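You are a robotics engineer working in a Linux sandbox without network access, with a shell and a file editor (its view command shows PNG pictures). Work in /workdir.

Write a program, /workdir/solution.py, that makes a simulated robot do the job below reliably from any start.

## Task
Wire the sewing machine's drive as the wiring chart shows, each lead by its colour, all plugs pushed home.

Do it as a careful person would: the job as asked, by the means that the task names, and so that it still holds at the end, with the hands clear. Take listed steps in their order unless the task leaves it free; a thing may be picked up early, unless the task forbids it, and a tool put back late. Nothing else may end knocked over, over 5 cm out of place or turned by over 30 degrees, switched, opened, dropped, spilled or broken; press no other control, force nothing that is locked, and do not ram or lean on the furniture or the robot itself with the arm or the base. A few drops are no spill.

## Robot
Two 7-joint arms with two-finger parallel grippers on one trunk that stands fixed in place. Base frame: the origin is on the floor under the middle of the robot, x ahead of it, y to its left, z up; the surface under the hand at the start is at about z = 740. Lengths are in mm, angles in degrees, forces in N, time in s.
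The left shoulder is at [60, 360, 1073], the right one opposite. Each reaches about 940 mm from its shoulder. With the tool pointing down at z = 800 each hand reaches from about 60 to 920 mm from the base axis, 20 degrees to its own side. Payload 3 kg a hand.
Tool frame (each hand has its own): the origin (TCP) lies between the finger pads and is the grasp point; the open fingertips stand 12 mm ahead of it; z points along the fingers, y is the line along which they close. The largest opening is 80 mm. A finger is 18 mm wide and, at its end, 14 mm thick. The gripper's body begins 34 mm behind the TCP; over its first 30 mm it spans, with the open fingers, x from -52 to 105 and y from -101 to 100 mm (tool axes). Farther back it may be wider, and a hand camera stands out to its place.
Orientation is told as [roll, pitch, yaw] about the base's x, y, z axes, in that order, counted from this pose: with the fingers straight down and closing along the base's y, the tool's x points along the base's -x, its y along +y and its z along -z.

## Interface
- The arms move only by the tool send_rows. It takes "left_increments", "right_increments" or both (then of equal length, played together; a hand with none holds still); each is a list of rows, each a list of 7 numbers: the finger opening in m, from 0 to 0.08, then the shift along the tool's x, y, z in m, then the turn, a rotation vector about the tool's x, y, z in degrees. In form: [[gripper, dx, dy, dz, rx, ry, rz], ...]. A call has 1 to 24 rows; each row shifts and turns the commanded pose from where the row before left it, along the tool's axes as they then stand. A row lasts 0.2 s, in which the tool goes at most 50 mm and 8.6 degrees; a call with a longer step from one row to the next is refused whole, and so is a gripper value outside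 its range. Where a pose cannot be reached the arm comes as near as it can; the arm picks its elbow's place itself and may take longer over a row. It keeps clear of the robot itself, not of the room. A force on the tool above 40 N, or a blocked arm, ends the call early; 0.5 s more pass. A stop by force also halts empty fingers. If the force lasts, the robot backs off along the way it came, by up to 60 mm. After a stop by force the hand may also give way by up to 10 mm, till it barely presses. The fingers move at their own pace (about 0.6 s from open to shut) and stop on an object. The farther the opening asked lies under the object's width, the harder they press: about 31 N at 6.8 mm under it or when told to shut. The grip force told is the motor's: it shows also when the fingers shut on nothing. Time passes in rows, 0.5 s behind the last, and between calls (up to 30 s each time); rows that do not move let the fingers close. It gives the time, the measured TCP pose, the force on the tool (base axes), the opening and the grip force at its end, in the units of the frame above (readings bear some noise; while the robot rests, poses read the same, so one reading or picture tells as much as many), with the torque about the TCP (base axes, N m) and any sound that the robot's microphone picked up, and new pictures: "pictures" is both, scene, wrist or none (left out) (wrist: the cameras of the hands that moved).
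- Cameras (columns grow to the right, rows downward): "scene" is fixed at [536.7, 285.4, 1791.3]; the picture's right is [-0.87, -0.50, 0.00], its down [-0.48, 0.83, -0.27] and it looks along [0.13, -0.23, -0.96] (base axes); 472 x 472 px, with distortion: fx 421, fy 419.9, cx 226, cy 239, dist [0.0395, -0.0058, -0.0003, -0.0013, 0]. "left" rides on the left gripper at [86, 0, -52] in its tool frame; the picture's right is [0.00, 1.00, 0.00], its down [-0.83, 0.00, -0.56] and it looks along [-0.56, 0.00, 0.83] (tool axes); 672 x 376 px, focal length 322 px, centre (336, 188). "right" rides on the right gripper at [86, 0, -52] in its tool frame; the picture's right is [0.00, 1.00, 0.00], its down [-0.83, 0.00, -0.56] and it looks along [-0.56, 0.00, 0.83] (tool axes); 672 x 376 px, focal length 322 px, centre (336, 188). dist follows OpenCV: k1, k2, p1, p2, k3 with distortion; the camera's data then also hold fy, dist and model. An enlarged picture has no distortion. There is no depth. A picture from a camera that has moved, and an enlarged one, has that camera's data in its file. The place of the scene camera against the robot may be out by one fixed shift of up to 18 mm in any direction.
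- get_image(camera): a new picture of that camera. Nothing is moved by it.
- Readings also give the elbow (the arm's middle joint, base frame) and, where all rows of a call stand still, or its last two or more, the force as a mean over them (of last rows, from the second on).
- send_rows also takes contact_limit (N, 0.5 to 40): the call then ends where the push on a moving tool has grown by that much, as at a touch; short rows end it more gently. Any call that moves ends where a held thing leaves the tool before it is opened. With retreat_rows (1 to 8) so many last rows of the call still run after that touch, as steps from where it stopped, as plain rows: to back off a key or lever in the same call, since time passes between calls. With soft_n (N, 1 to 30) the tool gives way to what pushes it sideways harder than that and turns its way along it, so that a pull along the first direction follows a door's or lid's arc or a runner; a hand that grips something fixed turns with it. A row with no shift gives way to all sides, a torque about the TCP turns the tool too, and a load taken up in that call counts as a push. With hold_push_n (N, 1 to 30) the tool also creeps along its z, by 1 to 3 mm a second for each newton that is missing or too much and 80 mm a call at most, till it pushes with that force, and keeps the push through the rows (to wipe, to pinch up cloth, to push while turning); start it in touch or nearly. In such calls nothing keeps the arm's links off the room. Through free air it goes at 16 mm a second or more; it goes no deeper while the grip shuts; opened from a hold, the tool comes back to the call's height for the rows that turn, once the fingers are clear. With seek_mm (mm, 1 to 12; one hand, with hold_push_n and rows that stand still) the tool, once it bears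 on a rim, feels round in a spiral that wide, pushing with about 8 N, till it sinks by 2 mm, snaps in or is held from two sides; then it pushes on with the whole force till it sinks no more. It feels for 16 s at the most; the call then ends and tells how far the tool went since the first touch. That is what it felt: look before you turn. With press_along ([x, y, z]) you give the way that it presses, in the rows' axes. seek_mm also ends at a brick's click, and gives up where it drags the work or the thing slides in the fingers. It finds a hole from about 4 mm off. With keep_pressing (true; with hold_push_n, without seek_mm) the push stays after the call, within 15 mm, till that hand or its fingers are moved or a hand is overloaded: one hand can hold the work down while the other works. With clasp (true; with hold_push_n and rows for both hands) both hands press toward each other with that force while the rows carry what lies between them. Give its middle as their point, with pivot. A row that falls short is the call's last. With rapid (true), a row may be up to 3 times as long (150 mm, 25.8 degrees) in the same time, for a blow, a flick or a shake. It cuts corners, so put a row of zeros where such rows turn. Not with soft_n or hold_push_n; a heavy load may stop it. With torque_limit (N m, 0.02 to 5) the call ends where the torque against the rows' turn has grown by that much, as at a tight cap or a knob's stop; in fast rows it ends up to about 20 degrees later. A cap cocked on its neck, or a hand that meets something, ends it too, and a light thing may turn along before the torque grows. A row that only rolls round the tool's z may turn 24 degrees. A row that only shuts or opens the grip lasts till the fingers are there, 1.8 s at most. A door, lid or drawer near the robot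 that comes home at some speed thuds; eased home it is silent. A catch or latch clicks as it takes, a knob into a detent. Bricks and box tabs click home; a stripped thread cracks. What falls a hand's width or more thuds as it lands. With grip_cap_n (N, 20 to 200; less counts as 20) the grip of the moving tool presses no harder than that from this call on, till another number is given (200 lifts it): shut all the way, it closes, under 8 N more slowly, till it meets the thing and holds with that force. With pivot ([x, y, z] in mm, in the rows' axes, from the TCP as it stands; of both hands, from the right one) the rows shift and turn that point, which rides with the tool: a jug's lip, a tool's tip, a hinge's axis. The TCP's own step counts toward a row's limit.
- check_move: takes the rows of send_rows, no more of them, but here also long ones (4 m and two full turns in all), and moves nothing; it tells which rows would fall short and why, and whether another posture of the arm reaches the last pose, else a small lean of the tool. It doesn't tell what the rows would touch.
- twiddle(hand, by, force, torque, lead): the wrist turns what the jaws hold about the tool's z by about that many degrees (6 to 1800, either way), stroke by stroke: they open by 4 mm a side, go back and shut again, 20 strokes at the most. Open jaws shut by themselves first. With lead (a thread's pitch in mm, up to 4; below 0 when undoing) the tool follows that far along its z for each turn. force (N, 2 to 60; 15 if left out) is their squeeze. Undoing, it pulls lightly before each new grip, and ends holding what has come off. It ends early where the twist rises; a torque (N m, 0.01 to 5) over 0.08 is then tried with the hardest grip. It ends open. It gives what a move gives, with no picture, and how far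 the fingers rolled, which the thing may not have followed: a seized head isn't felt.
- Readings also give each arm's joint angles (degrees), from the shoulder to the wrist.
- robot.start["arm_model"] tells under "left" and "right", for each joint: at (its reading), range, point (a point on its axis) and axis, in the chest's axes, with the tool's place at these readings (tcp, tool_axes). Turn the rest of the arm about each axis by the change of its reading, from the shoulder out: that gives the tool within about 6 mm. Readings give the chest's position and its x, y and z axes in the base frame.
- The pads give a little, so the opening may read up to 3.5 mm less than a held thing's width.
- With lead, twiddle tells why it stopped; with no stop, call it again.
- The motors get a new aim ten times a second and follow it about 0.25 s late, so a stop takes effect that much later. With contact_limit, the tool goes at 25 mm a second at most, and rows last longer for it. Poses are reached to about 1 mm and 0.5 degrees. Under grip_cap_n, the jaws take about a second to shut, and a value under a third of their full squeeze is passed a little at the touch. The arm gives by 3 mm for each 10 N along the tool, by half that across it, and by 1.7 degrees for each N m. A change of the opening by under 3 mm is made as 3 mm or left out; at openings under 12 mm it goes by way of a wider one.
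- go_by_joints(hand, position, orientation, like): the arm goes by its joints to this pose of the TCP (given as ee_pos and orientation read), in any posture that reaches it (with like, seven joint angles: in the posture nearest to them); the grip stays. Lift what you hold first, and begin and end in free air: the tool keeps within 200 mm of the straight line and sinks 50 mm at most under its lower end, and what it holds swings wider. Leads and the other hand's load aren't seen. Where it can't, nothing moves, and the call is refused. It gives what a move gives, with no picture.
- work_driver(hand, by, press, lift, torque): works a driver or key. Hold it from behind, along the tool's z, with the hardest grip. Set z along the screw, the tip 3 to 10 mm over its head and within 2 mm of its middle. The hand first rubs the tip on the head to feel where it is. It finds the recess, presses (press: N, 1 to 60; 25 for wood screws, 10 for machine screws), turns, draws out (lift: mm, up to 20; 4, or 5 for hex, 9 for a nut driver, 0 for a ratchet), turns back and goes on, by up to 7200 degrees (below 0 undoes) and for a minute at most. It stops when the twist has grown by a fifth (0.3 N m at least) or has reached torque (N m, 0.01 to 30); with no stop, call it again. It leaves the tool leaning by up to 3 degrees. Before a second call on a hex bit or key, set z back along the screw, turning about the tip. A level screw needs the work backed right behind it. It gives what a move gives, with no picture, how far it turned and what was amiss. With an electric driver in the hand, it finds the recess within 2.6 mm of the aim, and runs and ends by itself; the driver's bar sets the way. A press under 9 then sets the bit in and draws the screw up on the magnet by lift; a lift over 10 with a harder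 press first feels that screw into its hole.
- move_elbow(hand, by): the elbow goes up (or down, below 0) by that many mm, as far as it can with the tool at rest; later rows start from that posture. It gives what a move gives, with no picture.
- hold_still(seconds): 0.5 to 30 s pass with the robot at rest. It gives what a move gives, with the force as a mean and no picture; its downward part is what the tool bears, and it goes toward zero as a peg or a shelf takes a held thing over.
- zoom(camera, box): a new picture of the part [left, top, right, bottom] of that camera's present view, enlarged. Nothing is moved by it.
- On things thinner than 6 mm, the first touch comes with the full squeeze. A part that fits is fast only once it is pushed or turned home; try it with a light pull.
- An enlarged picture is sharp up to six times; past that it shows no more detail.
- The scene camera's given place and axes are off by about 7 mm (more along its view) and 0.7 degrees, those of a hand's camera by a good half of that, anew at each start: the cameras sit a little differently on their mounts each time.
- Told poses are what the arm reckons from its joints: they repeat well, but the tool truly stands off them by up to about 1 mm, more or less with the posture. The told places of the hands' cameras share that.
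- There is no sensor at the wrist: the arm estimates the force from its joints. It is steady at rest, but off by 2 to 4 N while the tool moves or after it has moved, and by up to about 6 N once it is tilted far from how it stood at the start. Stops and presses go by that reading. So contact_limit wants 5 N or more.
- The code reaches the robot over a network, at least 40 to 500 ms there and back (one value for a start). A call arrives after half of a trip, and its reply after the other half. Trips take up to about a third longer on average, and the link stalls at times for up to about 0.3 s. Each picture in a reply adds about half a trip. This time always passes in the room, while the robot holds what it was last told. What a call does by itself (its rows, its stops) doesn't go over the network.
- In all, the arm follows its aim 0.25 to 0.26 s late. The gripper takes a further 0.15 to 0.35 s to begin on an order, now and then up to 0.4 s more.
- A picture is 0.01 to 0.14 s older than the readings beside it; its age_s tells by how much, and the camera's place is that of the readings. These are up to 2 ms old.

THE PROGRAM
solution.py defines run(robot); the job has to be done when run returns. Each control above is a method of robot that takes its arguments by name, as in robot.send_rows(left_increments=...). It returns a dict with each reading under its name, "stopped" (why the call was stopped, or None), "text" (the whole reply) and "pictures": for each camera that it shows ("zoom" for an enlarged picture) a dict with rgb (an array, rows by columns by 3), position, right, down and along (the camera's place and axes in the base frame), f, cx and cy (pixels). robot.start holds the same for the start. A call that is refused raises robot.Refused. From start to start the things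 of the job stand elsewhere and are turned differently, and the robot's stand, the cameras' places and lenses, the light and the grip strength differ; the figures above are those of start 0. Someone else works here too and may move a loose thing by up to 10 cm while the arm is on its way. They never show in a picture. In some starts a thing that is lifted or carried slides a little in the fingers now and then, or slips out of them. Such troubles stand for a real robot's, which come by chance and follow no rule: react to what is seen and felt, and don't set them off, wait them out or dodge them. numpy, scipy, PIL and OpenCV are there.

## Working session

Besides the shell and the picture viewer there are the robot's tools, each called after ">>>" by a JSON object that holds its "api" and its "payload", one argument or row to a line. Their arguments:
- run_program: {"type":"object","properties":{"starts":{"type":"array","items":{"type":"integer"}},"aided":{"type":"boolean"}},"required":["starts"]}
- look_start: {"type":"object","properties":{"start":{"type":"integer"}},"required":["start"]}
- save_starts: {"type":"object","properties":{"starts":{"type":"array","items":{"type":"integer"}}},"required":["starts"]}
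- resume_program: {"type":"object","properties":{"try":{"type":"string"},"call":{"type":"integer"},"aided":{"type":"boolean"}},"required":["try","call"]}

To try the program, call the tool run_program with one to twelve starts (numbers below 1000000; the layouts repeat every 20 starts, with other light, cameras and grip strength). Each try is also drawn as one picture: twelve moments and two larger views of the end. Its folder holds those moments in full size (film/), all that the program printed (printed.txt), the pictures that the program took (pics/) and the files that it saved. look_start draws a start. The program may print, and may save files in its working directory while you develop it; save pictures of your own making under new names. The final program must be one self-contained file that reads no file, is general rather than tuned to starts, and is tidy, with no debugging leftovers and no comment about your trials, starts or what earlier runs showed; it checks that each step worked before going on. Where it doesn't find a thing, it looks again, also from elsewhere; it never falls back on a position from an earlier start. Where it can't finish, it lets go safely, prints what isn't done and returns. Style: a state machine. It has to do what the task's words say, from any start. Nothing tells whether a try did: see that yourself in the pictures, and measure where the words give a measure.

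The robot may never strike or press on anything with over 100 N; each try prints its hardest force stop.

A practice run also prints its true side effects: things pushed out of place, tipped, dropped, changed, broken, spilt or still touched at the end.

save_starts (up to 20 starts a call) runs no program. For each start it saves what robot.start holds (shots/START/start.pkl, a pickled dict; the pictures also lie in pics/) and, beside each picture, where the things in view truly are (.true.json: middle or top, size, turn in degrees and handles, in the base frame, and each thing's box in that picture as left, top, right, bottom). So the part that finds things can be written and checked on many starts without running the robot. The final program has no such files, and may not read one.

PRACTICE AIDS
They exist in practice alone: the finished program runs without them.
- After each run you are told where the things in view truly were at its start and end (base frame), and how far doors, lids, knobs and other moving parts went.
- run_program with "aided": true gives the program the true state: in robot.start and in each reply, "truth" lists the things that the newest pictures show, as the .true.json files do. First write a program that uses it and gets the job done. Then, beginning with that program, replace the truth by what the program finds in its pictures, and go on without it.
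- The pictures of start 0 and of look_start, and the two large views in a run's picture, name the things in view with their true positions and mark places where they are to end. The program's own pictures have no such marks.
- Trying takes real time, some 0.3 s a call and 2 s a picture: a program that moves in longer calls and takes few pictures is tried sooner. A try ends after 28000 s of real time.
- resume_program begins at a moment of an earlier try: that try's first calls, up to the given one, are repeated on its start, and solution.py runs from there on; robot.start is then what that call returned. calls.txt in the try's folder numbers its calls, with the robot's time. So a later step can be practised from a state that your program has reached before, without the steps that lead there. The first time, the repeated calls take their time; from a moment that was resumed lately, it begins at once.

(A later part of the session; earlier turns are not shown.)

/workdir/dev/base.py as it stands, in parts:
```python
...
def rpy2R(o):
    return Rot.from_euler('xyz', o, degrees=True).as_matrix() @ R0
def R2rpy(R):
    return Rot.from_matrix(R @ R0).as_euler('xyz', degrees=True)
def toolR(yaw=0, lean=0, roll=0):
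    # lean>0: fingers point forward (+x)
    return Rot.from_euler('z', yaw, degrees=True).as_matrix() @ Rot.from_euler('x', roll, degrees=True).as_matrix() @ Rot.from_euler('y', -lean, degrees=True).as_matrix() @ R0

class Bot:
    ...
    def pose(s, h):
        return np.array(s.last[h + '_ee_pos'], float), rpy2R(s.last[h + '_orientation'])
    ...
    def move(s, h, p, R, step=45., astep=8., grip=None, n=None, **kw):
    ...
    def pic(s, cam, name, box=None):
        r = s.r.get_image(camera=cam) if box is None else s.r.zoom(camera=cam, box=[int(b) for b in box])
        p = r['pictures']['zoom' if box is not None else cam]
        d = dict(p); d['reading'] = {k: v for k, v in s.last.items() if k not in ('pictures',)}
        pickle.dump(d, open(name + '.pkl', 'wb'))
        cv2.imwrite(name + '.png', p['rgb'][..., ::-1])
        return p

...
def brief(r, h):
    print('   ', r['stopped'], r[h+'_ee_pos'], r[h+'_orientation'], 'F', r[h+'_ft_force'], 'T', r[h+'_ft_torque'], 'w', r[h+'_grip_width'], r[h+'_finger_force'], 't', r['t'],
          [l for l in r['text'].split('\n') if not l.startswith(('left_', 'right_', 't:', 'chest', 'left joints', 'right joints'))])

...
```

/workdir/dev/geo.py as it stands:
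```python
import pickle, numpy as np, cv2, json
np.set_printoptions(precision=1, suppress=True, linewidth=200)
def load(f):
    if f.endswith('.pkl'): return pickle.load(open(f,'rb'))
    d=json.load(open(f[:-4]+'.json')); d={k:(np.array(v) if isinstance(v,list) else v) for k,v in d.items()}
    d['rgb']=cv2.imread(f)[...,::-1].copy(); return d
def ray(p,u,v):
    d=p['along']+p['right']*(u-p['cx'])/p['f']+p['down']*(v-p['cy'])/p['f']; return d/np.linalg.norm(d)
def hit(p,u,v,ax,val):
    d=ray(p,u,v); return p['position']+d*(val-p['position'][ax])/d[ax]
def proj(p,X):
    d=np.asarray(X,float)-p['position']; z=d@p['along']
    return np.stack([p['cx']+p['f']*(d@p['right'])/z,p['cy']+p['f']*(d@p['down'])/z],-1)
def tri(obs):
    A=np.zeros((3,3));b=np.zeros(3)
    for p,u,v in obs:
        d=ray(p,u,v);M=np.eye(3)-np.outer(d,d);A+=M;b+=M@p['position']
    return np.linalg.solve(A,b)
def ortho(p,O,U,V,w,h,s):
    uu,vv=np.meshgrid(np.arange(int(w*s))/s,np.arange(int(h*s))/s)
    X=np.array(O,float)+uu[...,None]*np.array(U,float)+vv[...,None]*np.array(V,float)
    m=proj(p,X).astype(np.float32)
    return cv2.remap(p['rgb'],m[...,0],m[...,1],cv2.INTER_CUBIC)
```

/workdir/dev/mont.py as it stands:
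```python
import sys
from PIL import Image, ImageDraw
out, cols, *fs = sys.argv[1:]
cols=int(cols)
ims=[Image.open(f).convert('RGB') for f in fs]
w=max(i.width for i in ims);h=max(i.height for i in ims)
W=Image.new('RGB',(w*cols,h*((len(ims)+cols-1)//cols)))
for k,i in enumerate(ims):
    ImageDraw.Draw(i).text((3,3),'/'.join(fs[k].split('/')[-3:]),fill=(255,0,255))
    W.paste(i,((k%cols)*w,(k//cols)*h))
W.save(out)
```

```bash
cd /workdir; cat > dev/kin.py <<'EOF'
import sys; sys.path.insert(0,'/workdir/dev')
from base import *
np.set_printoptions(precision=0, suppress=True, linewidth=200)
class Arm:
    def __init__(s, start, h):
        m=start['arm_model'][h]; s.at=np.array(m['at']); s.rng=np.array(m['range'])
        s.pt=np.array(m['point'])+start['chest position']; s.ax=np.array(m['axis']); s.ax/=np.linalg.norm(s.ax,axis=1)[:,None]
        s.tcp=np.array(m['tcp'])+start['chest position']; s.R=np.array(m['tool_axes']).T
    def fk(s,q):
        R=np.eye(3);t=np.zeros(3);P=[];A=[]
        for i in range(7):
            P.append(R@s.pt[i]+t);A.append(R@s.ax[i])
            Ri=Rot.from_rotvec(s.ax[i]*np.radians(q[i]-s.at[i])).as_matrix()
            t=R@(s.pt[i]-Ri@s.pt[i])+t;R=R@Ri
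        return R@s.tcp+t,R@s.R,np.array(P),np.array(A)
    def ik(s,p,Rt,q,j3):
        q=np.array(q,float);q[2]=j3;idx=[0,1,3,4,5,6]
        for it in range(60):
            t,R,P,A=s.fk(q)
            e=np.r_[(p-t)/300,Rot.from_matrix(Rt@R.T).as_rotvec()]
            if np.linalg.norm(e)<1e-4: 
                q[4]=(q[4]+180)%360-180; q[6]=(q[6]+225)%360-225
                return q
            J=np.vstack([np.cross(A,t-P).T/300,A.T])[:,idx]
            d=np.linalg.solve(J.T@J+1e-3*np.eye(6),J.T@e); d*=min(1,0.4/np.abs(d).max())
            q[idx]+=np.degrees(d)
        return None
if __name__=='__main__':
    st=pickle.load(open('/workdir/shots/0/start.pkl','rb'))
    a=Arm(st,'right')
    for p,yaw,lean in [((725,80,783),0,30),((725,-100,783),0,30),((725,-380,783),0,30),((580,80,783),0,30),((580,-100,783),0,30),((580,-380,783),0,30),((400,-100,756),0,30),((400,-100,756),90,30),((600,50,756),90,30),((600,-200,756),45,30)]:
        print(p,yaw,lean)
        for j3 in (-30,0,30):
          for j5 in (0,150):
            q=a.ik(np.array(p,float),toolR(yaw,lean),[20,40,0,110,j5,10 if j5==0 else -20,20-yaw-j5],j3)
            if q is not None:
                t,R,P,A=a.fk(q); ok=((q>a.rng[:,0])&(q<a.rng[:,1])).all()
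                print('   ',q,'elbow',P[3],'wrist',P[4],'' if ok else 'LIMIT')
EOF
python3 dev/kin.py
```

```text
(725, 80, 783) 0 30
    [ 58.  65. -30.  78.  14.  20.  37.] elbow [ 263. -113. 1141.] wrist [561.  27. 927.] 
    [ 34.  60.   0.  76. -42.  25.  69.] elbow [ 321. -185. 1162.] wrist [594.  -2. 947.] 
    [ 14.  65.  30.  73. -75.  38.  80.] elbow [ 358. -244. 1142.] wrist [608.  -7. 955.] 
(725, -100, 783) 0 30
    [ 54.  56. -30. 100.  50.   6.  -8.] elbow [ 269. -139. 1192.] wrist [546. -88. 919.] 
    [  39.   70.  -30.   54. -159.  -34. -161.] elbow [ 336. -191. 1115.] wrist [ 694.  -71. 1004.] LIMIT
    [ 18.  48.   0.  99. -61.  10.  76.] elbow [ 335. -272. 1225.] wrist [ 603. -186.  952.] 
    [  28.   67.    0.   54.  156.  -34. -135.] elbow [ 346. -210. 1121.] wrist [676. -38. 994.] LIMIT
    [ -7.  53.  30.  96. -87.  26.  85.] elbow [ 359. -354. 1205.] wrist [ 615. -188.  958.] 
    [  14.   69.   30.   60.  115.  -41. -114.] elbow [ 361. -242. 1120.] wrist [653. -20. 980.] LIMIT
(725, -380, 783) 0 30
    [ 33.  50. -30. 106.  95.  13. -74.] elbow [ 324. -240. 1224.] wrist [ 600. -295.  950.] 
    [  13.   53.  -30.   92. -104.  -24.  113.] elbow [ 357. -332. 1206.] wrist [ 651. -461.  980.] 
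    [ -4.  43.   0. 117. -11. -10.   8.] elbow [ 334. -378. 1249.] wrist [ 546. -392.  919.] 
    [  -3.   52.    0.   81. -176.  -18. -187.] elbow [ 359. -374. 1204.] wrist [ 697. -390. 1006.] LIMIT
    [-37.  50.  30. 105. -94.  12.  69.] elbow [ 316. -499. 1221.] wrist [ 594. -462.  946.] 
    [ -18.   53.   30.   91.  109.  -22. -121.] elbow [ 354. -410. 1206.] wrist [ 661. -305.  985.] 
(580, 80, 783) 0 30
    [ 70.  49. -30. 109. -12.   7.  64.] elbow [ 196. -107. 1229.] wrist [443.   1. 943.] 
    [  63.   69.  -30.   58. -174.  -38. -128.] elbow [ 243.  -93. 1118.] wrist [523. 150. 989.] LIMIT
    [ 39.  43.   0. 104. -65.  21.  99.] elbow [ 274. -184. 1246.] wrist [489.  -7. 969.] 
    [  50.   65.    0.   60.  143.  -40. -104.] elbow [ 265. -112. 1129.] wrist [495. 165. 973.] LIMIT
    [ 14.  49.  30. 102. -86.  36. 105.] elbow [ 326. -251. 1228.] wrist [496.  -5. 974.] 
    [ 35.  68.  30.  65. 108. -50. -89.] elbow [ 299. -144. 1124.] wrist [475. 168. 961.] LIMIT
(580, -100, 783) 0 30
    [ 60.  40. -30. 133.   1. -12.  39.] elbow [ 223. -156. 1269.] wrist [ 418. -156.  928.] 
    [  57.   46.  -30.  101. -168.  -13. -151.] elbow [ 247. -151. 1241.] wrist [ 544.  -58. 1001.] LIMIT
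    [ 22.  34.   0. 120. -99.  11. 119.] elbow [ 286. -269. 1291.] wrist [ 513. -177.  983.] 
    [ 42.  41.   0. 117.  87. -19. -49.] elbow [ 261. -181. 1258.] wrist [426. -33. 933.] 
    [  -6.   38.   30.  122. -105.   25.  113.] elbow [ 313. -346. 1279.] wrist [ 506. -181.  979.] 
    [ 14.  47.  30. 115.  80. -37. -57.] elbow [ 320. -252. 1238.] wrist [435. -26. 938.] LIMIT
(580, -380, 783) 0 30
    [ 21.  37. -30. 142. -35. -31.  36.] elbow [ 305. -312. 1284.] wrist [ 415. -432.  927.] 
    [  37.   34.  -30.  127.  132.   12. -115.] elbow [ 276. -252. 1293.] wrist [ 508. -300.  981.] 
    [ -3.  32.   0. 145.  -4. -27.   0.] elbow [ 297. -374. 1297.] wrist [ 400. -381.  918.] 
    [  -0.   31.    0.  120.  169.    1. -169.] elbow [ 293. -362. 1302.] wrist [ 551. -364. 1006.] LIMIT
    [ -42.   35.   30.  126. -135.    9.  113.] elbow [ 267. -489. 1290.] wrist [ 506. -461.  980.] 
    [-27.  36.  30. 143.  29. -29. -37.] elbow [ 296. -434. 1286.] wrist [ 415. -328.  927.] 
(400, -100, 756) 0 30
    [ 84.  38. -30. 155.  19. -26.  44.] elbow [ 128. -114. 1276.] wrist [ 241. -161.  903.] 
    [ 57.  36.   0. 150.  49. -33.   9.] elbow [ 197. -150. 1282.] wrist [ 221. -113.  892.] LIMIT
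    [ 57.  36.   0. 150.  49. -33.   9.] elbow [ 197. -150. 1282.] wrist [ 221. -113.  892.] LIMIT
    [   4.   27.   30.  144. -120.   31. -215.] elbow [ 266. -304. 1321.] wrist [ 359. -151.  971.] LIMIT
    [ 25.  42.  30. 145.  60. -48. -13.] elbow [ 283. -209. 1258.] wrist [222. -80. 892.] LIMIT
(400, -100, 756) 90 30
    [  68.   27.  -30.  144.  105.   36. -148.] elbow [ 177. -182. 1321.] wrist [ 354. -138.  973.] 
    [ 46.  44. -30. 138. -77. -49.  13.] elbow [ 279. -194. 1249.] wrist [ 420. -278.  892.] LIMIT
    [  37.   24.    0.  142.  102.   24. -153.] elbow [ 223. -238. 1328.] wrist [ 359. -136.  974.] 
    [ 13.  38.   0. 140. -81. -30.   4.] elbow [ 312. -301. 1272.] wrist [ 406. -280.  891.] 
    [   6.   28.   30.  141.  100.   12. -157.] elbow [ 266. -297. 1319.] wrist [ 366. -133.  976.] 
(600, 50, 756) 90 30
    [  61.   52.  -30.   99.   84.   44. -115.] elbow [ 239. -123. 1209.] wrist [520. -21. 954.] 
    [  38.   80.  -30.   45. -111.  -58.   86.] elbow [ 341. -194. 1057.] wrist [688. -58. 933.] LIMIT
    [  36.   47.    0.  100.   62.   27. -109.] elbow [ 293. -191. 1228.] wrist [516. -29. 949.] 
    [  27.   79.    0.   40. -146.  -52.   97.] elbow [ 351. -213. 1053.] wrist [687. -44. 941.] LIMIT
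    [  7.  52.  30. 105.  16.  14. -81.] elbow [ 347. -283. 1210.] wrist [513. -65. 929.] 
    [ 18.  82.  30.  37. 178. -51. 111.] elbow [ 354. -221. 1045.] wrist [682. -26. 951.] LIMIT
(600, -200, 756) 45 30
    [  49.   40.  -30.  123.  111.   28. -120.] elbow [ 260. -190. 1268.] wrist [ 500. -192.  957.] 
    [ 29.  49. -30. 118. -72. -39.  47.] elbow [ 330. -255. 1224.] wrist [ 535. -355.  905.] LIMIT
    [  21.   36.    0.  120.  107.   13. -129.] elbow [ 296. -272. 1281.] wrist [ 513. -191.  963.] 
    [  1.  43.   0. 124. -67. -22.  25.] elbow [ 335. -353. 1250.] wrist [ 505. -349.  896.] 
    [-19.  44.  30. 134.  -2. -16. -43.] elbow [ 329. -407. 1252.] wrist [ 445. -270.  903.] 
    [  -8.   42.   30.  115.  114.   -3. -149.] elbow [ 328. -357. 1260.] wrist [ 541. -195.  973.] 
```

View /workdir/runs/007_start0/film.png

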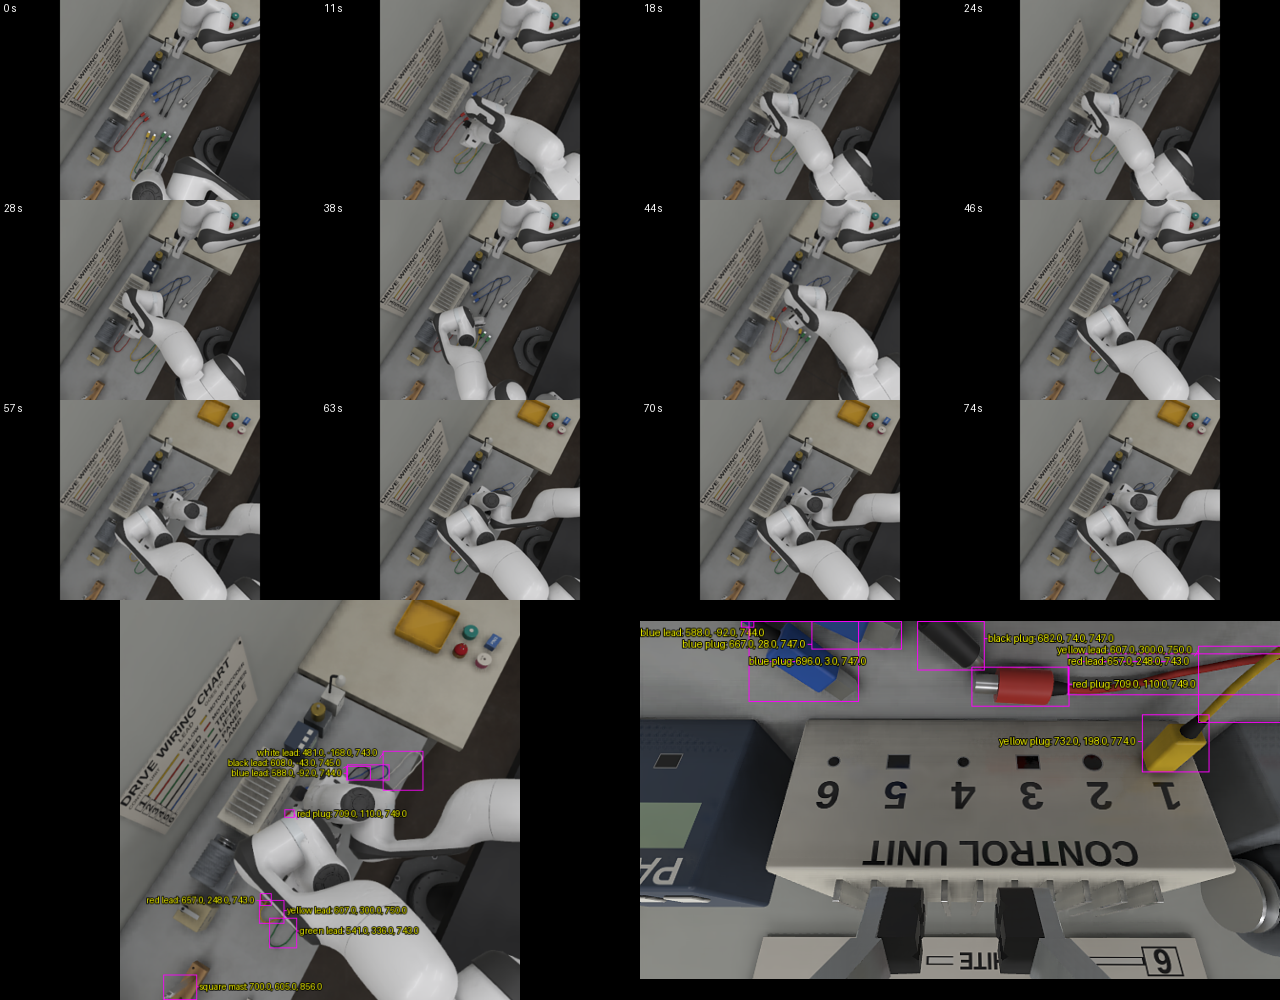

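```bash
cd /workdir; grep "^left move\|STOP" runs/007_start0/printed.txt | tail -9 | cut -c1-220; cat > dev/arm.py <<'EOF'
def turn(axis, angle):
    """Rotation matrices about one axis, for an array of angles in radians."""
    return Rot.from_rotvec(np.multiply.outer(np.atleast_1d(angle), axis)).as_matrix()


def angle_about(axis, a, b):
    """The turn about the axis that brings a round to b."""
    return np.arctan2(np.cross(a, b) @ axis, np.sum(a * b, -1) - (a @ axis) * (b @ axis))


def two_turns(w1, w2, a, b, sign):
    """Angles (t1, t2) with turn(w1, t1) @ turn(w2, t2) @ a = b, for axes at right angles."""
    c1, c2 = b @ w1, a @ w2
    with np.errstate(invalid='ignore'):
        c3 = sign * np.sqrt(np.sum(a * a, -1) - c1 ** 2 - c2 ** 2)
    mid = c1[:, None] * w1 + c2[:, None] * w2 + c3[:, None] * np.cross(w1, w2)
    return angle_about(w1, mid, b), angle_about(w2, a, mid)


class Arm:
    """Kinematics of one arm, from the model that the robot tells."""

    def __init__(self, start, hand):
        model, chest = start['arm_model'][hand], np.array(start['chest position'])
        self.at, self.range = np.array(model['at']), np.array(model['range'])
        self.point, self.tcp = np.array(model['point']) + chest, np.array(model['tcp']) + chest
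        self.axis = np.array(model['axis'])
        self.axis /= np.linalg.norm(self.axis, axis=1)[:, None]
        self.tool = Rot.from_matrix(np.array(model['tool_axes']).T).as_matrix()

    def forward(self, q):
        """For postures q (n, 7): the TCPs, the tool axes and a point on every joint."""
        q = np.radians(np.atleast_2d(q) - self.at)
        R, t, joints = np.tile(np.eye(3), (len(q), 1, 1)), np.zeros((len(q), 3)), []
        for point, axis, angle in zip(self.point, self.axis, q.T):
            joints.append(R @ point + t)
            R = R @ turn(axis, angle)
            t = joints[-1] - R @ point
        return R @ self.tcp + t, R @ self.tool, np.stack(joints, 1)

    def postures(self, p, R):
        """A dense sample of the postures within the joint ranges that reach the pose."""
        w, shoulder, elbow, wrist = self.axis, self.point[0], self.point[3], self.point[4]
        t7 = np.radians(np.arange(*self.range[6], 2.0) - self.at[6])
        R7 = R @ self.tool.T
        R6 = R7 @ turn(w[6], -t7)
        reach = p + R7 @ (self.point[6] - self.tcp) + R6 @ (wrist - self.point[6]) - shoulder
        upper, fore = (v - w[3] * (v @ w[3]) for v in (shoulder - elbow, wrist - elbow))
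        cos = (upper @ upper + fore @ fore - np.sum(reach ** 2, 1)) / (2 * np.linalg.norm(upper) * np.linalg.norm(fore))
        ok = np.abs(cos) < 1
        t7, R6, reach = t7[ok], R6[ok], reach[ok]
        if not ok.any():
            return np.zeros((0, 7))
        bend = angle_about(w[3], fore, upper)
        t4 = bend - np.sign(bend) * np.arccos(cos[ok])
        back = turn(w[3], -t4) @ (shoulder - elbow) + elbow - wrist
        found = []
        for wrist_side in (1, -1):
            t5, t6 = np.nan_to_num(two_turns(w[4], w[5], -np.einsum('nji,nj->ni', R6, reach), back, wrist_side), nan=9.0)
            R3 = R6 @ (turn(w[3], t4) @ turn(w[4], t5) @ turn(w[5], t6)).transpose(0, 2, 1)
            for shoulder_side in (1, -1):
                t1, t2 = np.nan_to_num(two_turns(w[0], w[1], np.tile(w[2], (len(R3), 1)), R3 @ w[2], shoulder_side))
                t3 = angle_about(w[2], w[1], (turn(w[0], t1) @ turn(w[1], t2)).transpose(0, 2, 1) @ R3 @ w[1])
                found.append(np.degrees([t1, t2, t3, t4, t5, t6, t7]).T[t5 != 9.0] + self.at)
        middle = self.range.mean(1)
        q = (np.vstack(found) - middle + 180) % 360 - 180 + middle
        return q[np.all((q > self.range[:, 0]) & (q < self.range[:, 1]), 1)]
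EOF
cat > dev/t_arm.py <<'EOF'
exec(open('/workdir/dev/base.py').read()); exec(open('/workdir/dev/arm.py').read())
np.set_printoptions(precision=0, suppress=True, linewidth=200)
st=pickle.load(open('/workdir/shots/0/start.pkl','rb'))
a=Arm(st,'right')
p=np.array([580,-100,783.]);R=toolR(0,30)
t=time.time();q=a.postures(p,R);print(time.time()-t,len(q))
P,RR,J=a.forward(q);print(np.abs(P-p).max(),np.abs(RR-R).max())
for k in range(0,len(q),8): print(q[k],J[k,3])
EOF
python3 dev/t_arm.py
cat > dev/e6.py <<'EOF'
def goj(b, h, p, R, like):
    t0 = b.last['t']
    try:
        b.last = b.r.go_by_joints(hand=h, position=[float(v) for v in p], orientation=[float(v) for v in R2rpy(R)], like=[float(v) for v in like])
    except b.r.Refused as e:
        print('refused', e); return
    b.cmd[h] = (np.array(p, float), R)
    print('goj', np.round(like), '->', b.last[h + '_joint angles'], 'dt %.1f' % (b.last['t'] - t0)); brief(b.last, h)
def run(robot):
    b = Bot(robot); h = 'right'; a = Arm(robot.start, h)
    p = np.array([580, -100, 860.]); R = toolR(0, 30)
    q = a.postures(p, R); q = q[(q[:, 1] > 0) & (np.abs(q[:, 2]) < 50)]
    for j7 in (40, 60, 90, 110, -60):
        k = np.argmin(np.abs(q[:, 6] - j7) + 0.01 * np.abs(q[:, 2]))
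        goj(b, h, p, R, q[k])
        b.move(h, p + [0, 0, -50], R, step=25)
        b.move(h, p, R, step=25)
    b.move(h, p, R, n=20)
    goj(b, h, [350, -500, 1100], toolR(0, 0), [0, 0, 0, 130, 0, 50, 0])
    h = 'left'
    b.move(h, [560, 480, 1100], toolR(0, 0))
    r = robot.get_image(camera='left'); 
    for t in r['truth']: print({k: v for k, v in t.items() if k != 'box'})
    b.pic(h, 'f1')
    b.move(h, [560, 450, 950], toolR(20, 40))
    b.pic(h, 'f2')
    b.move(h, [560, 150, 1000], toolR(0, 40))
    b.pic(h, 'f3')
    b.move(h, [560, 480, 1100], toolR(0, 0))
    h = 'right'
    b.move(h, [560, -250, 1000], toolR(0, 0))
    b.pic(h, 'f4')
    b.move(h, [600, -350, 950], toolR(20, 40))
    b.pic(h, 'f5')
    b.move(h, [600, -100, 950], toolR(-20, 40))
    b.pic(h, 'f6')
EOF
cat dev/base.py dev/arm.py dev/e6.py > solution.py
```

```text
left move [664. 159. 818.] -> [665.3 157.8 818. ] ang err 0.10 F [-0.8, 0.9, 2.3] w 48.3 J [-21.3, 62.5, 54.7, 84.7, 133.9, -32.8, -195.6] t 31.5
left move [664. 159. 758.] -> [665.1 157.5 758.3] ang err 0.22 F [-1.8, 0.8, 2.7] w 48.3 J [-19.3, 67.8, 51.8, 83.3, 129.3, -28.8, -193.8] t 34.6
left move [664. 159. 758.] -> [665.  158.4 758.8] ang err 0.26 F [-0.9, 0.0, 1.3] w 39.4 J [-19.3, 67.5, 51.6, 83.7, 129.2, -28.5, -193.4] t 37.2
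left move [664. 159. 778.] -> [664.7 158.5 777.8] ang err 0.17 F [-1.5, 0.3, 0.0] w 39.4 J [-20.4, 65.9, 53.2, 84.7, 129.4, -30.0, -193.1] t 38.5
left move [630 100 778] -> [631.1  99.4 778.7] ang err 0.10 F [-0.8, -0.4, 1.2] w 39.4 J [29.0, 45.3, 1.9, 95.5, 146.0, -11.4, -138.2] t 40.4
left move [630 100 759] -> [631.6  99.1 759.5] ang err 0.14 F [-2.1, 0.6, 3.0] w 39.4 J [30.6, 47.7, 0.2, 94.7, 145.5, -9.8, -136.6] t 41.2
left move [630 100 759] -> [631.2  99.6 759.5] ang err 0.14 F [-2.1, 0.6, 2.2] w 45.4 J [30.6, 47.7, 0.2, 94.8, 145.5, -9.8, -136.6] t 42.5
left move [630 100 859] -> [631.  100.1 859.5] ang err 0.28 F [-2.2, -1.0, 0.1] w 45.4 J [19.5, 37.4, 13.8, 97.1, 141.3, -20.5, -138.1] t 43.8
left move [550 380 950] -> [595.3 219.7 897.3] ang err 20.87 F [-0.9, -0.1, 2.2] w 45.4 J [2.1, 30.6, 17.7, 101.2, 163.4, -32.6, -162.5] t 45.9
0.002109050750732422 321
0.04990713461404539 1.4290804770718987e-15
[-120.  -46.  138.  111. -115.  -13. -207.] [ 241. -153. 1250.]
[-121.  -46.  141.  107. -130.  -13. -191.] [ 243. -153. 1247.]
[-122.  -46.  144.  104. -145.  -13. -175.] [ 245. -152. 1244.]
[-123.  -46.  148.  102. -161.  -13. -159.] [ 247. -152. 1242.]
[-126.  -45.  160.  103.  152.  -13. -111.] [ 245. -150. 1242.]
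[-126.  -44.  163.  105.  137.  -13.  -95.] [ 243. -150. 1244.]
[-88. -61. 127. 121. 102.  18. -35.] [ 117.  -58. 1183.]
[ 130.  -99. -103.  128. -135.   81.   83.] [ 319. -548. 1007.]
[ 141.  -66. -115.  125. -118.   56.   99.] [ 343. -491. 1171.]
[  60.   46.  -41.  110. -118.  -13. -203.] [ 241. -153. 1249.]
[  59.   46.  -38.  106. -134.  -13. -187.] [ 244. -153. 1246.]
[  58.   46.  -35.  103. -149.  -13. -171.] [ 246. -152. 1243.]
[  55.   45.  -23.  101.  164.  -13. -123.] [ 246. -150. 1241.]
[  54.   45.  -19.  103.  148.  -13. -107.] [ 244. -150. 1242.]
[ 54.  44. -16. 106. 133. -13. -91.] [ 242. -150. 1245.]
[ 54.  43. -14. 110. 117. -13. -75.] [ 239. -151. 1248.]
[ 54.  42. -13. 114. 102. -12. -59.] [ 236. -151. 1252.]
[ 70.  46. -30. 119.  94.  -2. -43.] [ 194. -115. 1242.]
[104.  81. -66. 123. 110.  37. -27.] [  55.  -34. 1091.]
[ -46.   83.   73.  127. -126.   70.   91.] [ 337. -533. 1087.]
[ -25.   48.   50.  123. -110.   39.  107.] [ 332. -417. 1244.]
[-125.  -40.  164.  126.   56.  -13.  -13.] [ 229. -156. 1264.]
[-123.  -40.  160.  129.   40.  -12.    3.] [ 227. -156. 1267.]
[-122.  -40.  156.  132.   23.  -12.   19.] [ 224. -157. 1269.]
[-120.  -40.  151.  133.    6.  -12.   35.] [ 223. -156. 1269.]
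[-119.  -40.  147.  132.  -11.  -12.   51.] [ 223. -156. 1269.]
[-118.  -41.  142.  131.  -29.  -12.   67.] [ 224. -155. 1267.]
[-117.  -42.  139.  128.  -45.  -12.   83.] [ 226. -154. 1265.]
[-117.  -43.  137.  125.  -62.  -13.   99.] [ 229. -153. 1262.]
[-117.  -44.  136.  121.  -78.  -13.  115.] [ 232. -152. 1258.]
[ 52.  41. -11. 119.  86. -14. -43.] [ 238. -157. 1257.]
[ 54.  41. -14. 123.  71. -13. -27.] [ 232. -155. 1261.]
[ 55.  40. -16. 127.  54. -13. -11.] [ 229. -156. 1264.]
[ 57.  40. -20. 130.  38. -12.   5.] [ 226. -156. 1267.]
[ 59.  40. -24. 132.  21. -12.  21.] [ 224. -157. 1269.]
[ 60.  40. -29. 133.   4. -12.  37.] [ 223. -156. 1269.]
[ 62.  40. -34. 132. -14. -12.  53.] [ 223. -156. 1269.]
[ 63.  41. -38. 131. -31. -12.  69.] [ 224. -155. 1267.]
[ 63.  42. -41. 128. -47. -12.  85.] [ 226. -154. 1265.]
[ 63.  43. -43. 124. -64. -13. 101.] [ 229. -153. 1261.]
[ 63.  44. -44. 120. -79. -13. 117.] [ 232. -152. 1257.]
```

>>> {"api": "run_program", "payload": {
  "starts": [0],
  "aided": true
}}

```text
start 0: the program ran to its end; ended at 51 s after 31 calls; force stops 0; side effects: none; picture: runs/008_start0/film.png
truly, at the start (base frame, mm): red lead middle [710.0, 291.0, 743.0]; red plug middle [697.0, 145.0, 749.0], turned -23.0 degrees; red plug middle [664.0, 159.0, 749.0], turned -23.0 degrees; yellow lead middle [574.0, 377.0, 744.0]; yellow plug middle [609.0, 234.0, 747.0], turned 8.0 degrees; yellow plug middle [573.0, 235.0, 747.0], turned 5.0 degrees; green lead middle [541.0, 336.0, 743.0]; green plug middle [532.0, 192.0, 747.0], turned -9.0 degrees; green plug middle [497.0, 199.0, 747.0], turned -9.0 degrees; blue lead middle [617.0, -113.0, 744.0]; blue plug middle [700.0, 0.0, 747.0], turned -24.0 degrees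; blue plug middle [668.0, 28.0, 747.0], turned -28.0 degrees; black lead middle [601.0, -60.0, 744.0]; black plug middle [609.0, 80.0, 746.0], turned 6.0 degrees; black plug middle [573.0, 81.0, 746.0], turned 1.0 degrees; white lead middle [481.0, -168.0, 743.0]
truly, at the end (base frame, mm): red lead middle [710.0, 291.0, 743.0]; red plug middle [697.0, 145.0, 749.0], turned -23.0 degrees; red plug middle [664.0, 159.0, 749.0], turned -23.0 degrees; yellow lead middle [574.0, 377.0, 744.0]; yellow plug middle [609.0, 234.0, 747.0], turned 8.0 degrees; yellow plug middle [573.0, 235.0, 747.0], turned 5.0 degrees; green lead middle [541.0, 336.0, 743.0]; green plug middle [532.0, 192.0, 747.0], turned -9.0 degrees; green plug middle [497.0, 199.0, 747.0], turned -9.0 degrees; blue lead middle [617.0, -113.0, 744.0]; blue plug middle [700.0, 0.0, 747.0], turned -24.0 degrees; blue plug middle [668.0, 28.0, 747.0], turned -28.0 degrees; black lead middle [601.0, -60.0, 744.0]; black plug middle [609.0, 80.0, 746.0], turned 6.0 degrees; black plug middle [573.0, 81.0, 746.0], turned 1.0 degrees; white plug middle [538.0, -38.0, 746.0], turned -16.0 degrees
0], 'size': [17.0, 14.0, 51.0], 'yaw': 5.0, 'tilt': 90, 'foot_top_z': [740.0, 754.0]}
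{'name': 'green lead', 'centre': [541.0, 336.0, 743.0], 'corners': [[501.0, 222.0, 747.0], [536.0, 215.0, 747.0], [575.0, 439.0, 742.0], [549.0, 440.0, 742.0]], 'top_z': 747.0}
{'name': 'green plug', 'centre': [532.0, 192.0, 747.0], 'size': [17.0, 14.0, 51.0], 'yaw': -9.0, 'tilt': 90, 'foot_top_z': [740.0, 754.0]}
{'name': 'green plug', 'centre': [497.0, 199.0, 747.0], 'size': [17.0, 14.0, 51.0], 'yaw': -9.0, 'tilt': 90, 'foot_top_z': [740.0, 754.0]}
{'name': 'blue lead', 'centre': [617.0, -113.0, 744.0], 'corners': [[550.0, -197.0, 742.0], [574.0, -213.0, 742.0], [690.0, -22.0, 747.0], [657.0, 7.0, 747.0]], 'top_z': 747.0}
{'name': 'blue plug', 'centre': [700.0, 0.0, 747.0], 'size': [17.0, 14.0, 51.0], 'yaw': -24.0, 'tilt': 90, 'foot_top_z': [740.0, 754.0]}
{'name': 'blue plug', 'centre': [668.0, 28.0, 747.0], 'size': [17.0, 14.0, 51.0], 'yaw': -28.0, 'tilt': 90, 'foot_top_z': [740.0, 754.0]}
{'name': 'black lead', 'centre': [601.0, -60.0, 744.0], 'corners': [[574.0, 59.0, 746.0], [597.0, -168.0, 751.0], [626.0, -161.0, 745.0], [611.0, 59.0, 746.0]], 'top_z': 751.0}
{'name': 'black plug', 'centre': [609.0, 80.0, 746.0], 'size': [13.0, 13.0, 48.0], 'yaw': 6.0, 'tilt': 90, 'foot_top_z': [739.0, 754.0]}
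{'name': 'black plug', 'centre': [573.0, 81.0, 746.0], 'size': [13.0, 13.0, 48.0], 'yaw': 1.0, 'tilt': 90, 'foot_top_z': [739.0, 754.0]}
{'name': 'white lead', 'centre': [481.0, -168.0, 743.0], 'corners': [[437.0, -265.0, 742.0], [467.0, -274.0, 742.0], [532.0, -58.0, 746.0], [497.0, -48.0, 746.0]], 'top_z': 746.0}
left move [560 450 950] -> [560.2 450.  949.9] ang err 0.13 F [-1.8, -0.4, 1.1] w 79.9 J [-54.9, 3.3, 36.5, 138.8, -118.8, 2.9, 118.9] t 37.0
left move [ 560  150 1000] -> [ 560.  150. 1000.] ang err 0.22 F [-1.8, -0.3, 1.2] w 79.9 J [-37.3, -4.0, 55.1, 141.3, -71.6, 9.2, 87.2] t 40.2
left move [ 560  480 1100] -> [ 560.8  479.  1099.9] ang err 0.25 F [-1.5, 0.3, 1.3] w 79.9 J [-7.0, -6.9, -6.1, 122.3, -0.9, 64.5, -12.6] t 43.6
right move [ 560 -250 1000] -> [ 559.7 -249.7 1000.4] ang err 0.20 F [1.1, 1.6, -2.3] w 79.9 J [-12.7, -1.1, 25.1, 130.9, 0.7, 50.4, 11.8] t 45.8
right move [ 600 -350  950] -> [ 599.6 -350.   950.2] ang err 0.14 F [1.1, 2.0, -2.2] w 79.9 J [-15.1, 5.5, 22.4, 136.8, 100.0, 6.6, -111.3] t 48.3
right move [ 600 -100  950] -> [ 599.4 -100.2  949.6] ang err 0.10 F [0.4, 1.5, -2.4] w 79.9 J [71.8, 40.9, -42.8, 94.5, 165.0, -33.1, -107.0] t 51.1
```

```bash
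cd /workdir/runs/; d=$(ls -d 0* | tail -1); cut -c1-230 $d/printed.txt | grep -v "plug\|lead'" | head -40; cd $d;  python3 ../../dev/mont.py ../../v/m.png 2 f?.png
```

```text
goj [ 68.  29. -39. 137.  -2.  -4.  39.] -> [68.3, 28.4, -39.0, 136.5, -1.5, -4.0, 38.5] dt 2.5
    None [580.1, -100.1, 860.1] [0.1, -29.8, -0.3] F [0.0, 1.7, -2.8] T [-0.02, 0.05, -0.12] w 79.9 0.1 t 2.5 []
right move [ 580. -100.  810.] -> [579.4 -99.9 809.7] ang err 0.33 F [0.2, 1.3, -2.3] w 79.9 J [62.7, 35.8, -32.7, 134.3, -0.3, -9.5, 39.8] t 3.5
right move [ 580. -100.  860.] -> [ 580.2 -100.4  859.9] ang err 0.33 F [-0.7, 1.1, -2.5] w 79.9 J [68.3, 28.4, -38.9, 136.5, -0.7, -3.9, 37.8] t 4.6
goj [ 64.  27. -40. 135. -29.  -3.  61.] -> [64.5, 27.5, -39.5, 135.1, -27.0, -3.3, 59.5] dt 1.5
    None [580.2, -99.6, 860.2] [-0.1, -30.0, 0.2] F [-1.1, 1.5, -2.6] T [0.04, 0.08, -0.09] w 79.9 0.1 t 6.1 []
right move [ 580. -100.  810.] -> [ 580.3 -100.3  809.7] ang err 0.10 F [-1.9, 1.2, -1.6] w 79.9 J [62.7, 36.2, -37.3, 133.1, -24.7, -9.5, 61.0] t 7.2
right move [ 580. -100.  860.] -> [580.  -99.6 860.5] ang err 0.20 F [0.4, 1.9, -1.8] w 79.9 J [64.7, 27.4, -39.5, 135.3, -25.8, -3.4, 58.4] t 8.3
goj [ 44.  23. -23. 129. -67.   4.  91.] -> [44.5, 23.5, -23.2, 129.4, -65.9, 3.5, 90.6] dt 1.7
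    None [580.3, -100.1, 860.2] [0.2, -29.9, -0.3] F [0.4, 1.7, -1.6] T [0.06, 0.14, -0.23] w 79.9 0.1 t 10.0 []
right move [ 580. -100.  810.] -> [579.9 -99.3 810.5] ang err 0.22 F [-0.2, 2.0, -2.4] w 79.9 J [54.6, 34.7, -34.7, 124.8, -73.5, -5.1, 104.2] t 11.2
right move [ 580. -100.  860.] -> [ 579.2 -100.2  859.9] ang err 0.28 F [1.2, 0.7, -1.6] w 79.9 J [45.9, 23.6, -24.5, 129.8, -64.7, 3.0, 89.7] t 12.3
goj [ 12.  22.  10. 127. -82.  14.  99.] -> [12.6, 22.4, 10.0, 127.3, -81.2, 14.5, 98.4] dt 1.9
    None [579.7, -100.1, 859.8] [-0.2, -29.8, -0.1] F [-0.5, 1.9, -3.0] T [-0.01, 0.02, -0.05] w 79.9 0.1 t 14.2 []
right move [ 580. -100.  810.] -> [580.2 -99.6 810.1] ang err 0.28 F [-0.4, 0.7, -2.3] w 79.9 J [15.0, 29.8, 7.3, 122.9, -93.5, 13.9, 110.7] t 15.2
right move [ 580. -100.  860.] -> [ 579.8 -100.1  860.2] ang err 0.40 F [0.8, 2.8, -3.2] w 79.9 J [13.0, 22.3, 9.6, 127.4, -80.6, 14.3, 97.9] t 16.3
goj [ 20.  35.  23. 112. 104. -32. -77.] -> [20.7, 34.8, 22.9, 112.3, 104.3, -31.4, -76.6] dt 5.3
    None [579.9, -99.6, 860.1] [0.1, -30.1, -0.2] F [-0.2, 1.5, -2.1] T [0.02, 0.09, -0.01] w 79.9 0.0 t 21.6 []
right move [ 580. -100.  810.] -> [ 580.1 -100.2  810. ] ang err 0.28 F [-0.3, 1.3, -2.0] w 79.9 J [34.4, 38.2, 7.8, 114.5, 96.9, -23.6, -62.9] t 22.8
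right move [ 580. -100.  860.] -> [ 579.8 -100.6  860.3] ang err 0.20 F [-0.1, 1.9, -2.2] w 79.9 J [26.2, 33.7, 16.4, 111.8, 108.8, -28.8, -79.2] t 23.9
right move [ 580. -100.  860.] -> [ 579.7 -100.5  860.1] ang err 0.20 F [-0.1, 2.0, -2.1] w 79.9 J [26.1, 33.7, 16.5, 111.8, 108.9, -28.7, -79.3] t 28.6
goj [  0   0   0 130   0  50   0] -> [-25.3, -43.0, -0.5, 152.9, -0.2, 70.2, -25.6] dt 3.7
    None [349.3, -499.8, 1100.2] [0.2, 0.0, 0.0] F [0.4, 1.5, -1.1] T [-0.06, 0.2, 0.12] w 79.9 0.0 t 32.3 []
left move [ 560  480 1100] -> [ 559.7  480.5 1100.1] ang err 0.14 F [-3.0, 0.0, 0.6] w 79.9 J [-7.8, -6.9, -5.6, 122.1, -0.6, 64.9, -13.1] t 33.6
left move [560 450 950] -> [560.2 450.  949.9] ang err 0.13 F [-1.8, -0.4, 1.1] w 79.9 J [-54.9, 3.3, 36.5, 138.8, -118.8, 2.9, 118.9] t 37.0
left move [ 560  150 1000] -> [ 560.  150. 1000.] ang err 0.22 F [-1.8, -0.3, 1.2] w 79.9 J [-37.3, -4.0, 55.1, 141.3, -71.6, 9.2, 87.2] t 40.2
left move [ 560  480 1100] -> [ 560.8  479.  1099.9] ang err 0.25 F [-1.5, 0.3, 1.3] w 79.9 J [-7.0, -6.9, -6.1, 122.3, -0.9, 64.5, -12.6] t 43.6
right move [ 560 -250 1000] -> [ 559.7 -249.7 1000.4] ang err 0.20 F [1.1, 1.6, -2.3] w 79.9 J [-12.7, -1.1, 25.1, 130.9, 0.7, 50.4, 11.8] t 45.8
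right move [ 600 -350  950] -> [ 599.6 -350.   950.2] ang err 0.14 F [1.1, 2.0, -2.2] w 79.9 J [-15.1, 5.5, 22.4, 136.8, 100.0, 6.6, -111.3] t 48.3
right move [ 600 -100  950] -> [ 599.4 -100.2  949.6] ang err 0.10 F [0.4, 1.5, -2.4] w 79.9 J [71.8, 40.9, -42.8, 94.5, 165.0, -33.1, -107.0] t 51.1
```

View /workdir/v/m.png

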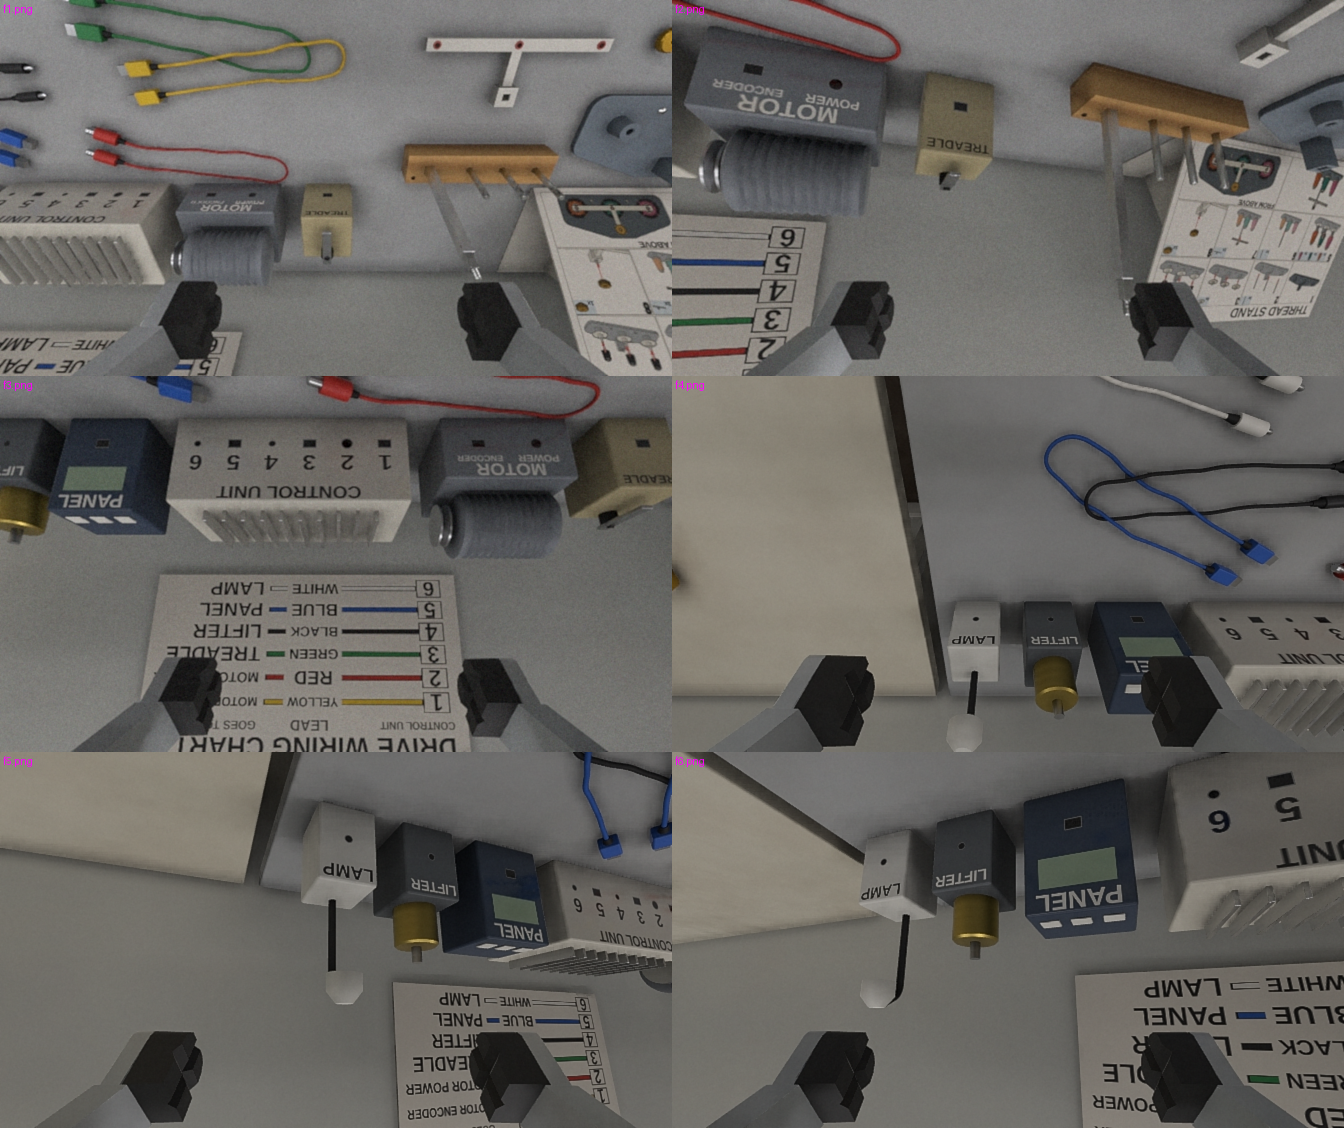

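```bash
cd /workdir/runs/008_start0; python3 -c "
import sys; sys.path.insert(0,'../../dev')
from geo import *
f={i:load(f'f{i}.pkl') for i in range(1,7)}
T=lambda *o: tri([(f[i],u,v) for i,u,v in o])
print('lamp socket',T((4,304,243),(5,348,87),(6,212,110)))
print('lifter socket',T((4,381,243),(5,431,104),(6,289,94)))
print('panel socket',T((5,511,122),(6,401,71)))
print('bulb',T((4,293,358),(5,344,236),(6,204,238)))
print('solenoid pin',T((4,386,340),(5,417,207),(6,303,205)))
print('panel top front left/right',T((5,545,196),(6,464,148)),T((5,463,187),(6,357,164)))
print('lamp top front',T((5,320,143),(6,187,142)))
print('mast top',T((1,476,273),(2,455,310)),'mast foot',T((1,433,177),(2,437,113)))
print('treadle socket',T((1,328,194),(2,288,106),(3,643,67)))
print('treadle lever front',T((1,326,238),(2,275,175)))
print('pulley',T((1,177,260),(2,38,165),(3,438,142)))
print('chart corner',T((1,241,332),(2,153,222),(3,454,199)))
print('table right edge',hit(f[4],236,100,2,740),hit(f[4],270,300,2,740))
print('wall foot',hit(f[1],400,272,2,740),hit(f[4],290,320,2,740))
p=load('../../shots/0/pics/000_left.png'); print('front edge',hit(p,400,13,2,740))
p=load('../005_start0/c6.pkl'); print(p['position'])
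"; cd /workdir; python3 -c "
from PIL import Image
a=Image.open('runs/005_start0/c6.png').crop((200,120,560,376)).resize((1080,768),Image.BICUBIC).transpose(Image.ROTATE_180)
a.save('v/m.png')"
```

```text
lamp socket [ 743.2 -286.6  768. ]
lifter socket [ 742.7 -196.7  768.3]
panel socket [741.8 -94.1 768.6]
bulb [ 753.3 -287.   899.7]
solenoid pin [ 780.2 -198.1  866.4]
panel top front left/right [747.8 -52.7 844.1] [ 771.7 -141.8  836.8]
lamp top front [ 741.9 -309.5  812.9]
mast top [696.3 603.4 959. ] mast foot [714.7 617.  769. ]
treadle socket [745.2 467.8 772.8]
treadle lever front [769.9 464.9 836.1]
pulley [801.4 264.3 839.2]
chart corner [943.8 332.8 863.3]
table right edge [ 580.4 -347.1  740. ] [ 891.5 -348.8  740. ]
wall foot [945.  600.6 740. ] [ 942.5 -322.3  740. ]
front edge [450.5 452.3 740. ]
[ 689.5 -119.4  879. ]
```

```bash
cd /workdir; python3 -c "
import sys; sys.path.insert(0,'dev')
from base import *
np.set_printoptions(precision=3, suppress=True, linewidth=200)
for i in range(0,20,2):
    s=pickle.load(open(f'shots/{i}/start.pkl','rb'))
    for h in ('left','right'):
        p=s['pictures'][h]; R=rpy2R(s[h+'_orientation'])
        print(i,h,R.T@(p['position']-s[h+'_ee_pos']),R.T@p['along'],p['f'],p['cx'],p['cy'],p['rgb'].shape,[k for k in p if k in('dist','fy')], p['rgb'].mean((0,1)))
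"
```

```text
0 left [ 85.8  -0.4 -52.3] [-0.563  0.001  0.827] 322.4 336.0 188.0 (376, 672, 3) [] [105.679 103.947 101.55 ]
0 right [ 86.3   0.6 -52.3] [-0.563  0.     0.826] 322.4 336.0 188.0 (376, 672, 3) [] [104.468 102.257  97.541]
2 left [ 87.3   0.7 -52.4] [-0.562  0.     0.827] 322.4 336.0 188.0 (376, 672, 3) [] [119.846 127.499 138.765]
2 right [ 86.991  -0.109 -52.049] [-0.563 -0.     0.826] 322.4 336.0 188.0 (376, 672, 3) [] [140.571 137.15  140.554]
4 left [ 86.8  -0.9 -52.8] [-0.562  0.002  0.827] 322.4 336.0 188.0 (376, 672, 3) [] [115.665 111.089 105.897]
4 right [ 86.   -0.9 -52.1] [-0.563  0.002  0.827] 322.4 336.0 188.0 (376, 672, 3) [] [125.003 115.133 107.889]
6 left [ 87.1    -0.048 -52.5  ] [-0.562 -0.001  0.827] 322.4 336.0 188.0 (376, 672, 3) [] [109.248 103.593  99.021]
6 right [ 86.801  -0.449 -51.8  ] [-0.563 -0.001  0.827] 322.4 336.0 188.0 (376, 672, 3) [] [96.676 95.332 93.001]
8 left [ 86.099   0.85  -52.4  ] [-0.563  0.001  0.827] 322.4 336.0 188.0 (376, 672, 3) [] [99.429 96.431 91.844]
8 right [ 86.601   0.84  -52.199] [-0.563  0.002  0.826] 322.4 336.0 188.0 (376, 672, 3) [] [98.811 97.31  93.421]
10 left [ 85.8   0.4 -52.5] [-0.561  0.002  0.828] 322.4 336.0 188.0 (376, 672, 3) [] [108.832 103.551  98.421]
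10 right [ 86.5   0.9 -52.1] [-0.561  0.     0.828] 322.4 336.0 188.0 (376, 672, 3) [] [97.937 95.024 88.916]
12 left [ 85.7  -0.3 -52.7] [-0.561 -0.001  0.828] 322.4 336.0 188.0 (376, 672, 3) [] [113.768 108.05  106.433]
12 right [ 86.7   0.6 -51.7] [-0.562 -0.001  0.827] 322.4 336.0 188.0 (376, 672, 3) [] [103.55   99.796 101.266]
14 left [ 86.3  -0.9 -52.5] [-0.562  0.     0.827] 322.4 336.0 188.0 (376, 672, 3) [] [147.947 144.702 145.802]
14 right [ 85.692  -0.651 -52.051] [-0.562 -0.     0.827] 322.4 336.0 188.0 (376, 672, 3) [] [126.613 124.743 124.131]
16 left [ 85.7   0.4 -52.7] [-0.563 -0.002  0.827] 322.4 336.0 188.0 (376, 672, 3) [] [118.669 118.78  124.165]
16 right [ 86.8   0.8 -52.2] [-0.562 -0.001  0.827] 322.4 336.0 188.0 (376, 672, 3) [] [126.606 129.115 131.258]
18 left [ 86.9   0.4 -52.1] [-0.562 -0.001  0.827] 322.4 336.0 188.0 (376, 672, 3) [] [102.487  96.332  92.369]
18 right [ 86.8  -0.2 -51.9] [-0.562 -0.001  0.827] 322.4 336.0 188.0 (376, 672, 3) [] [104.393 101.132  97.006]
```

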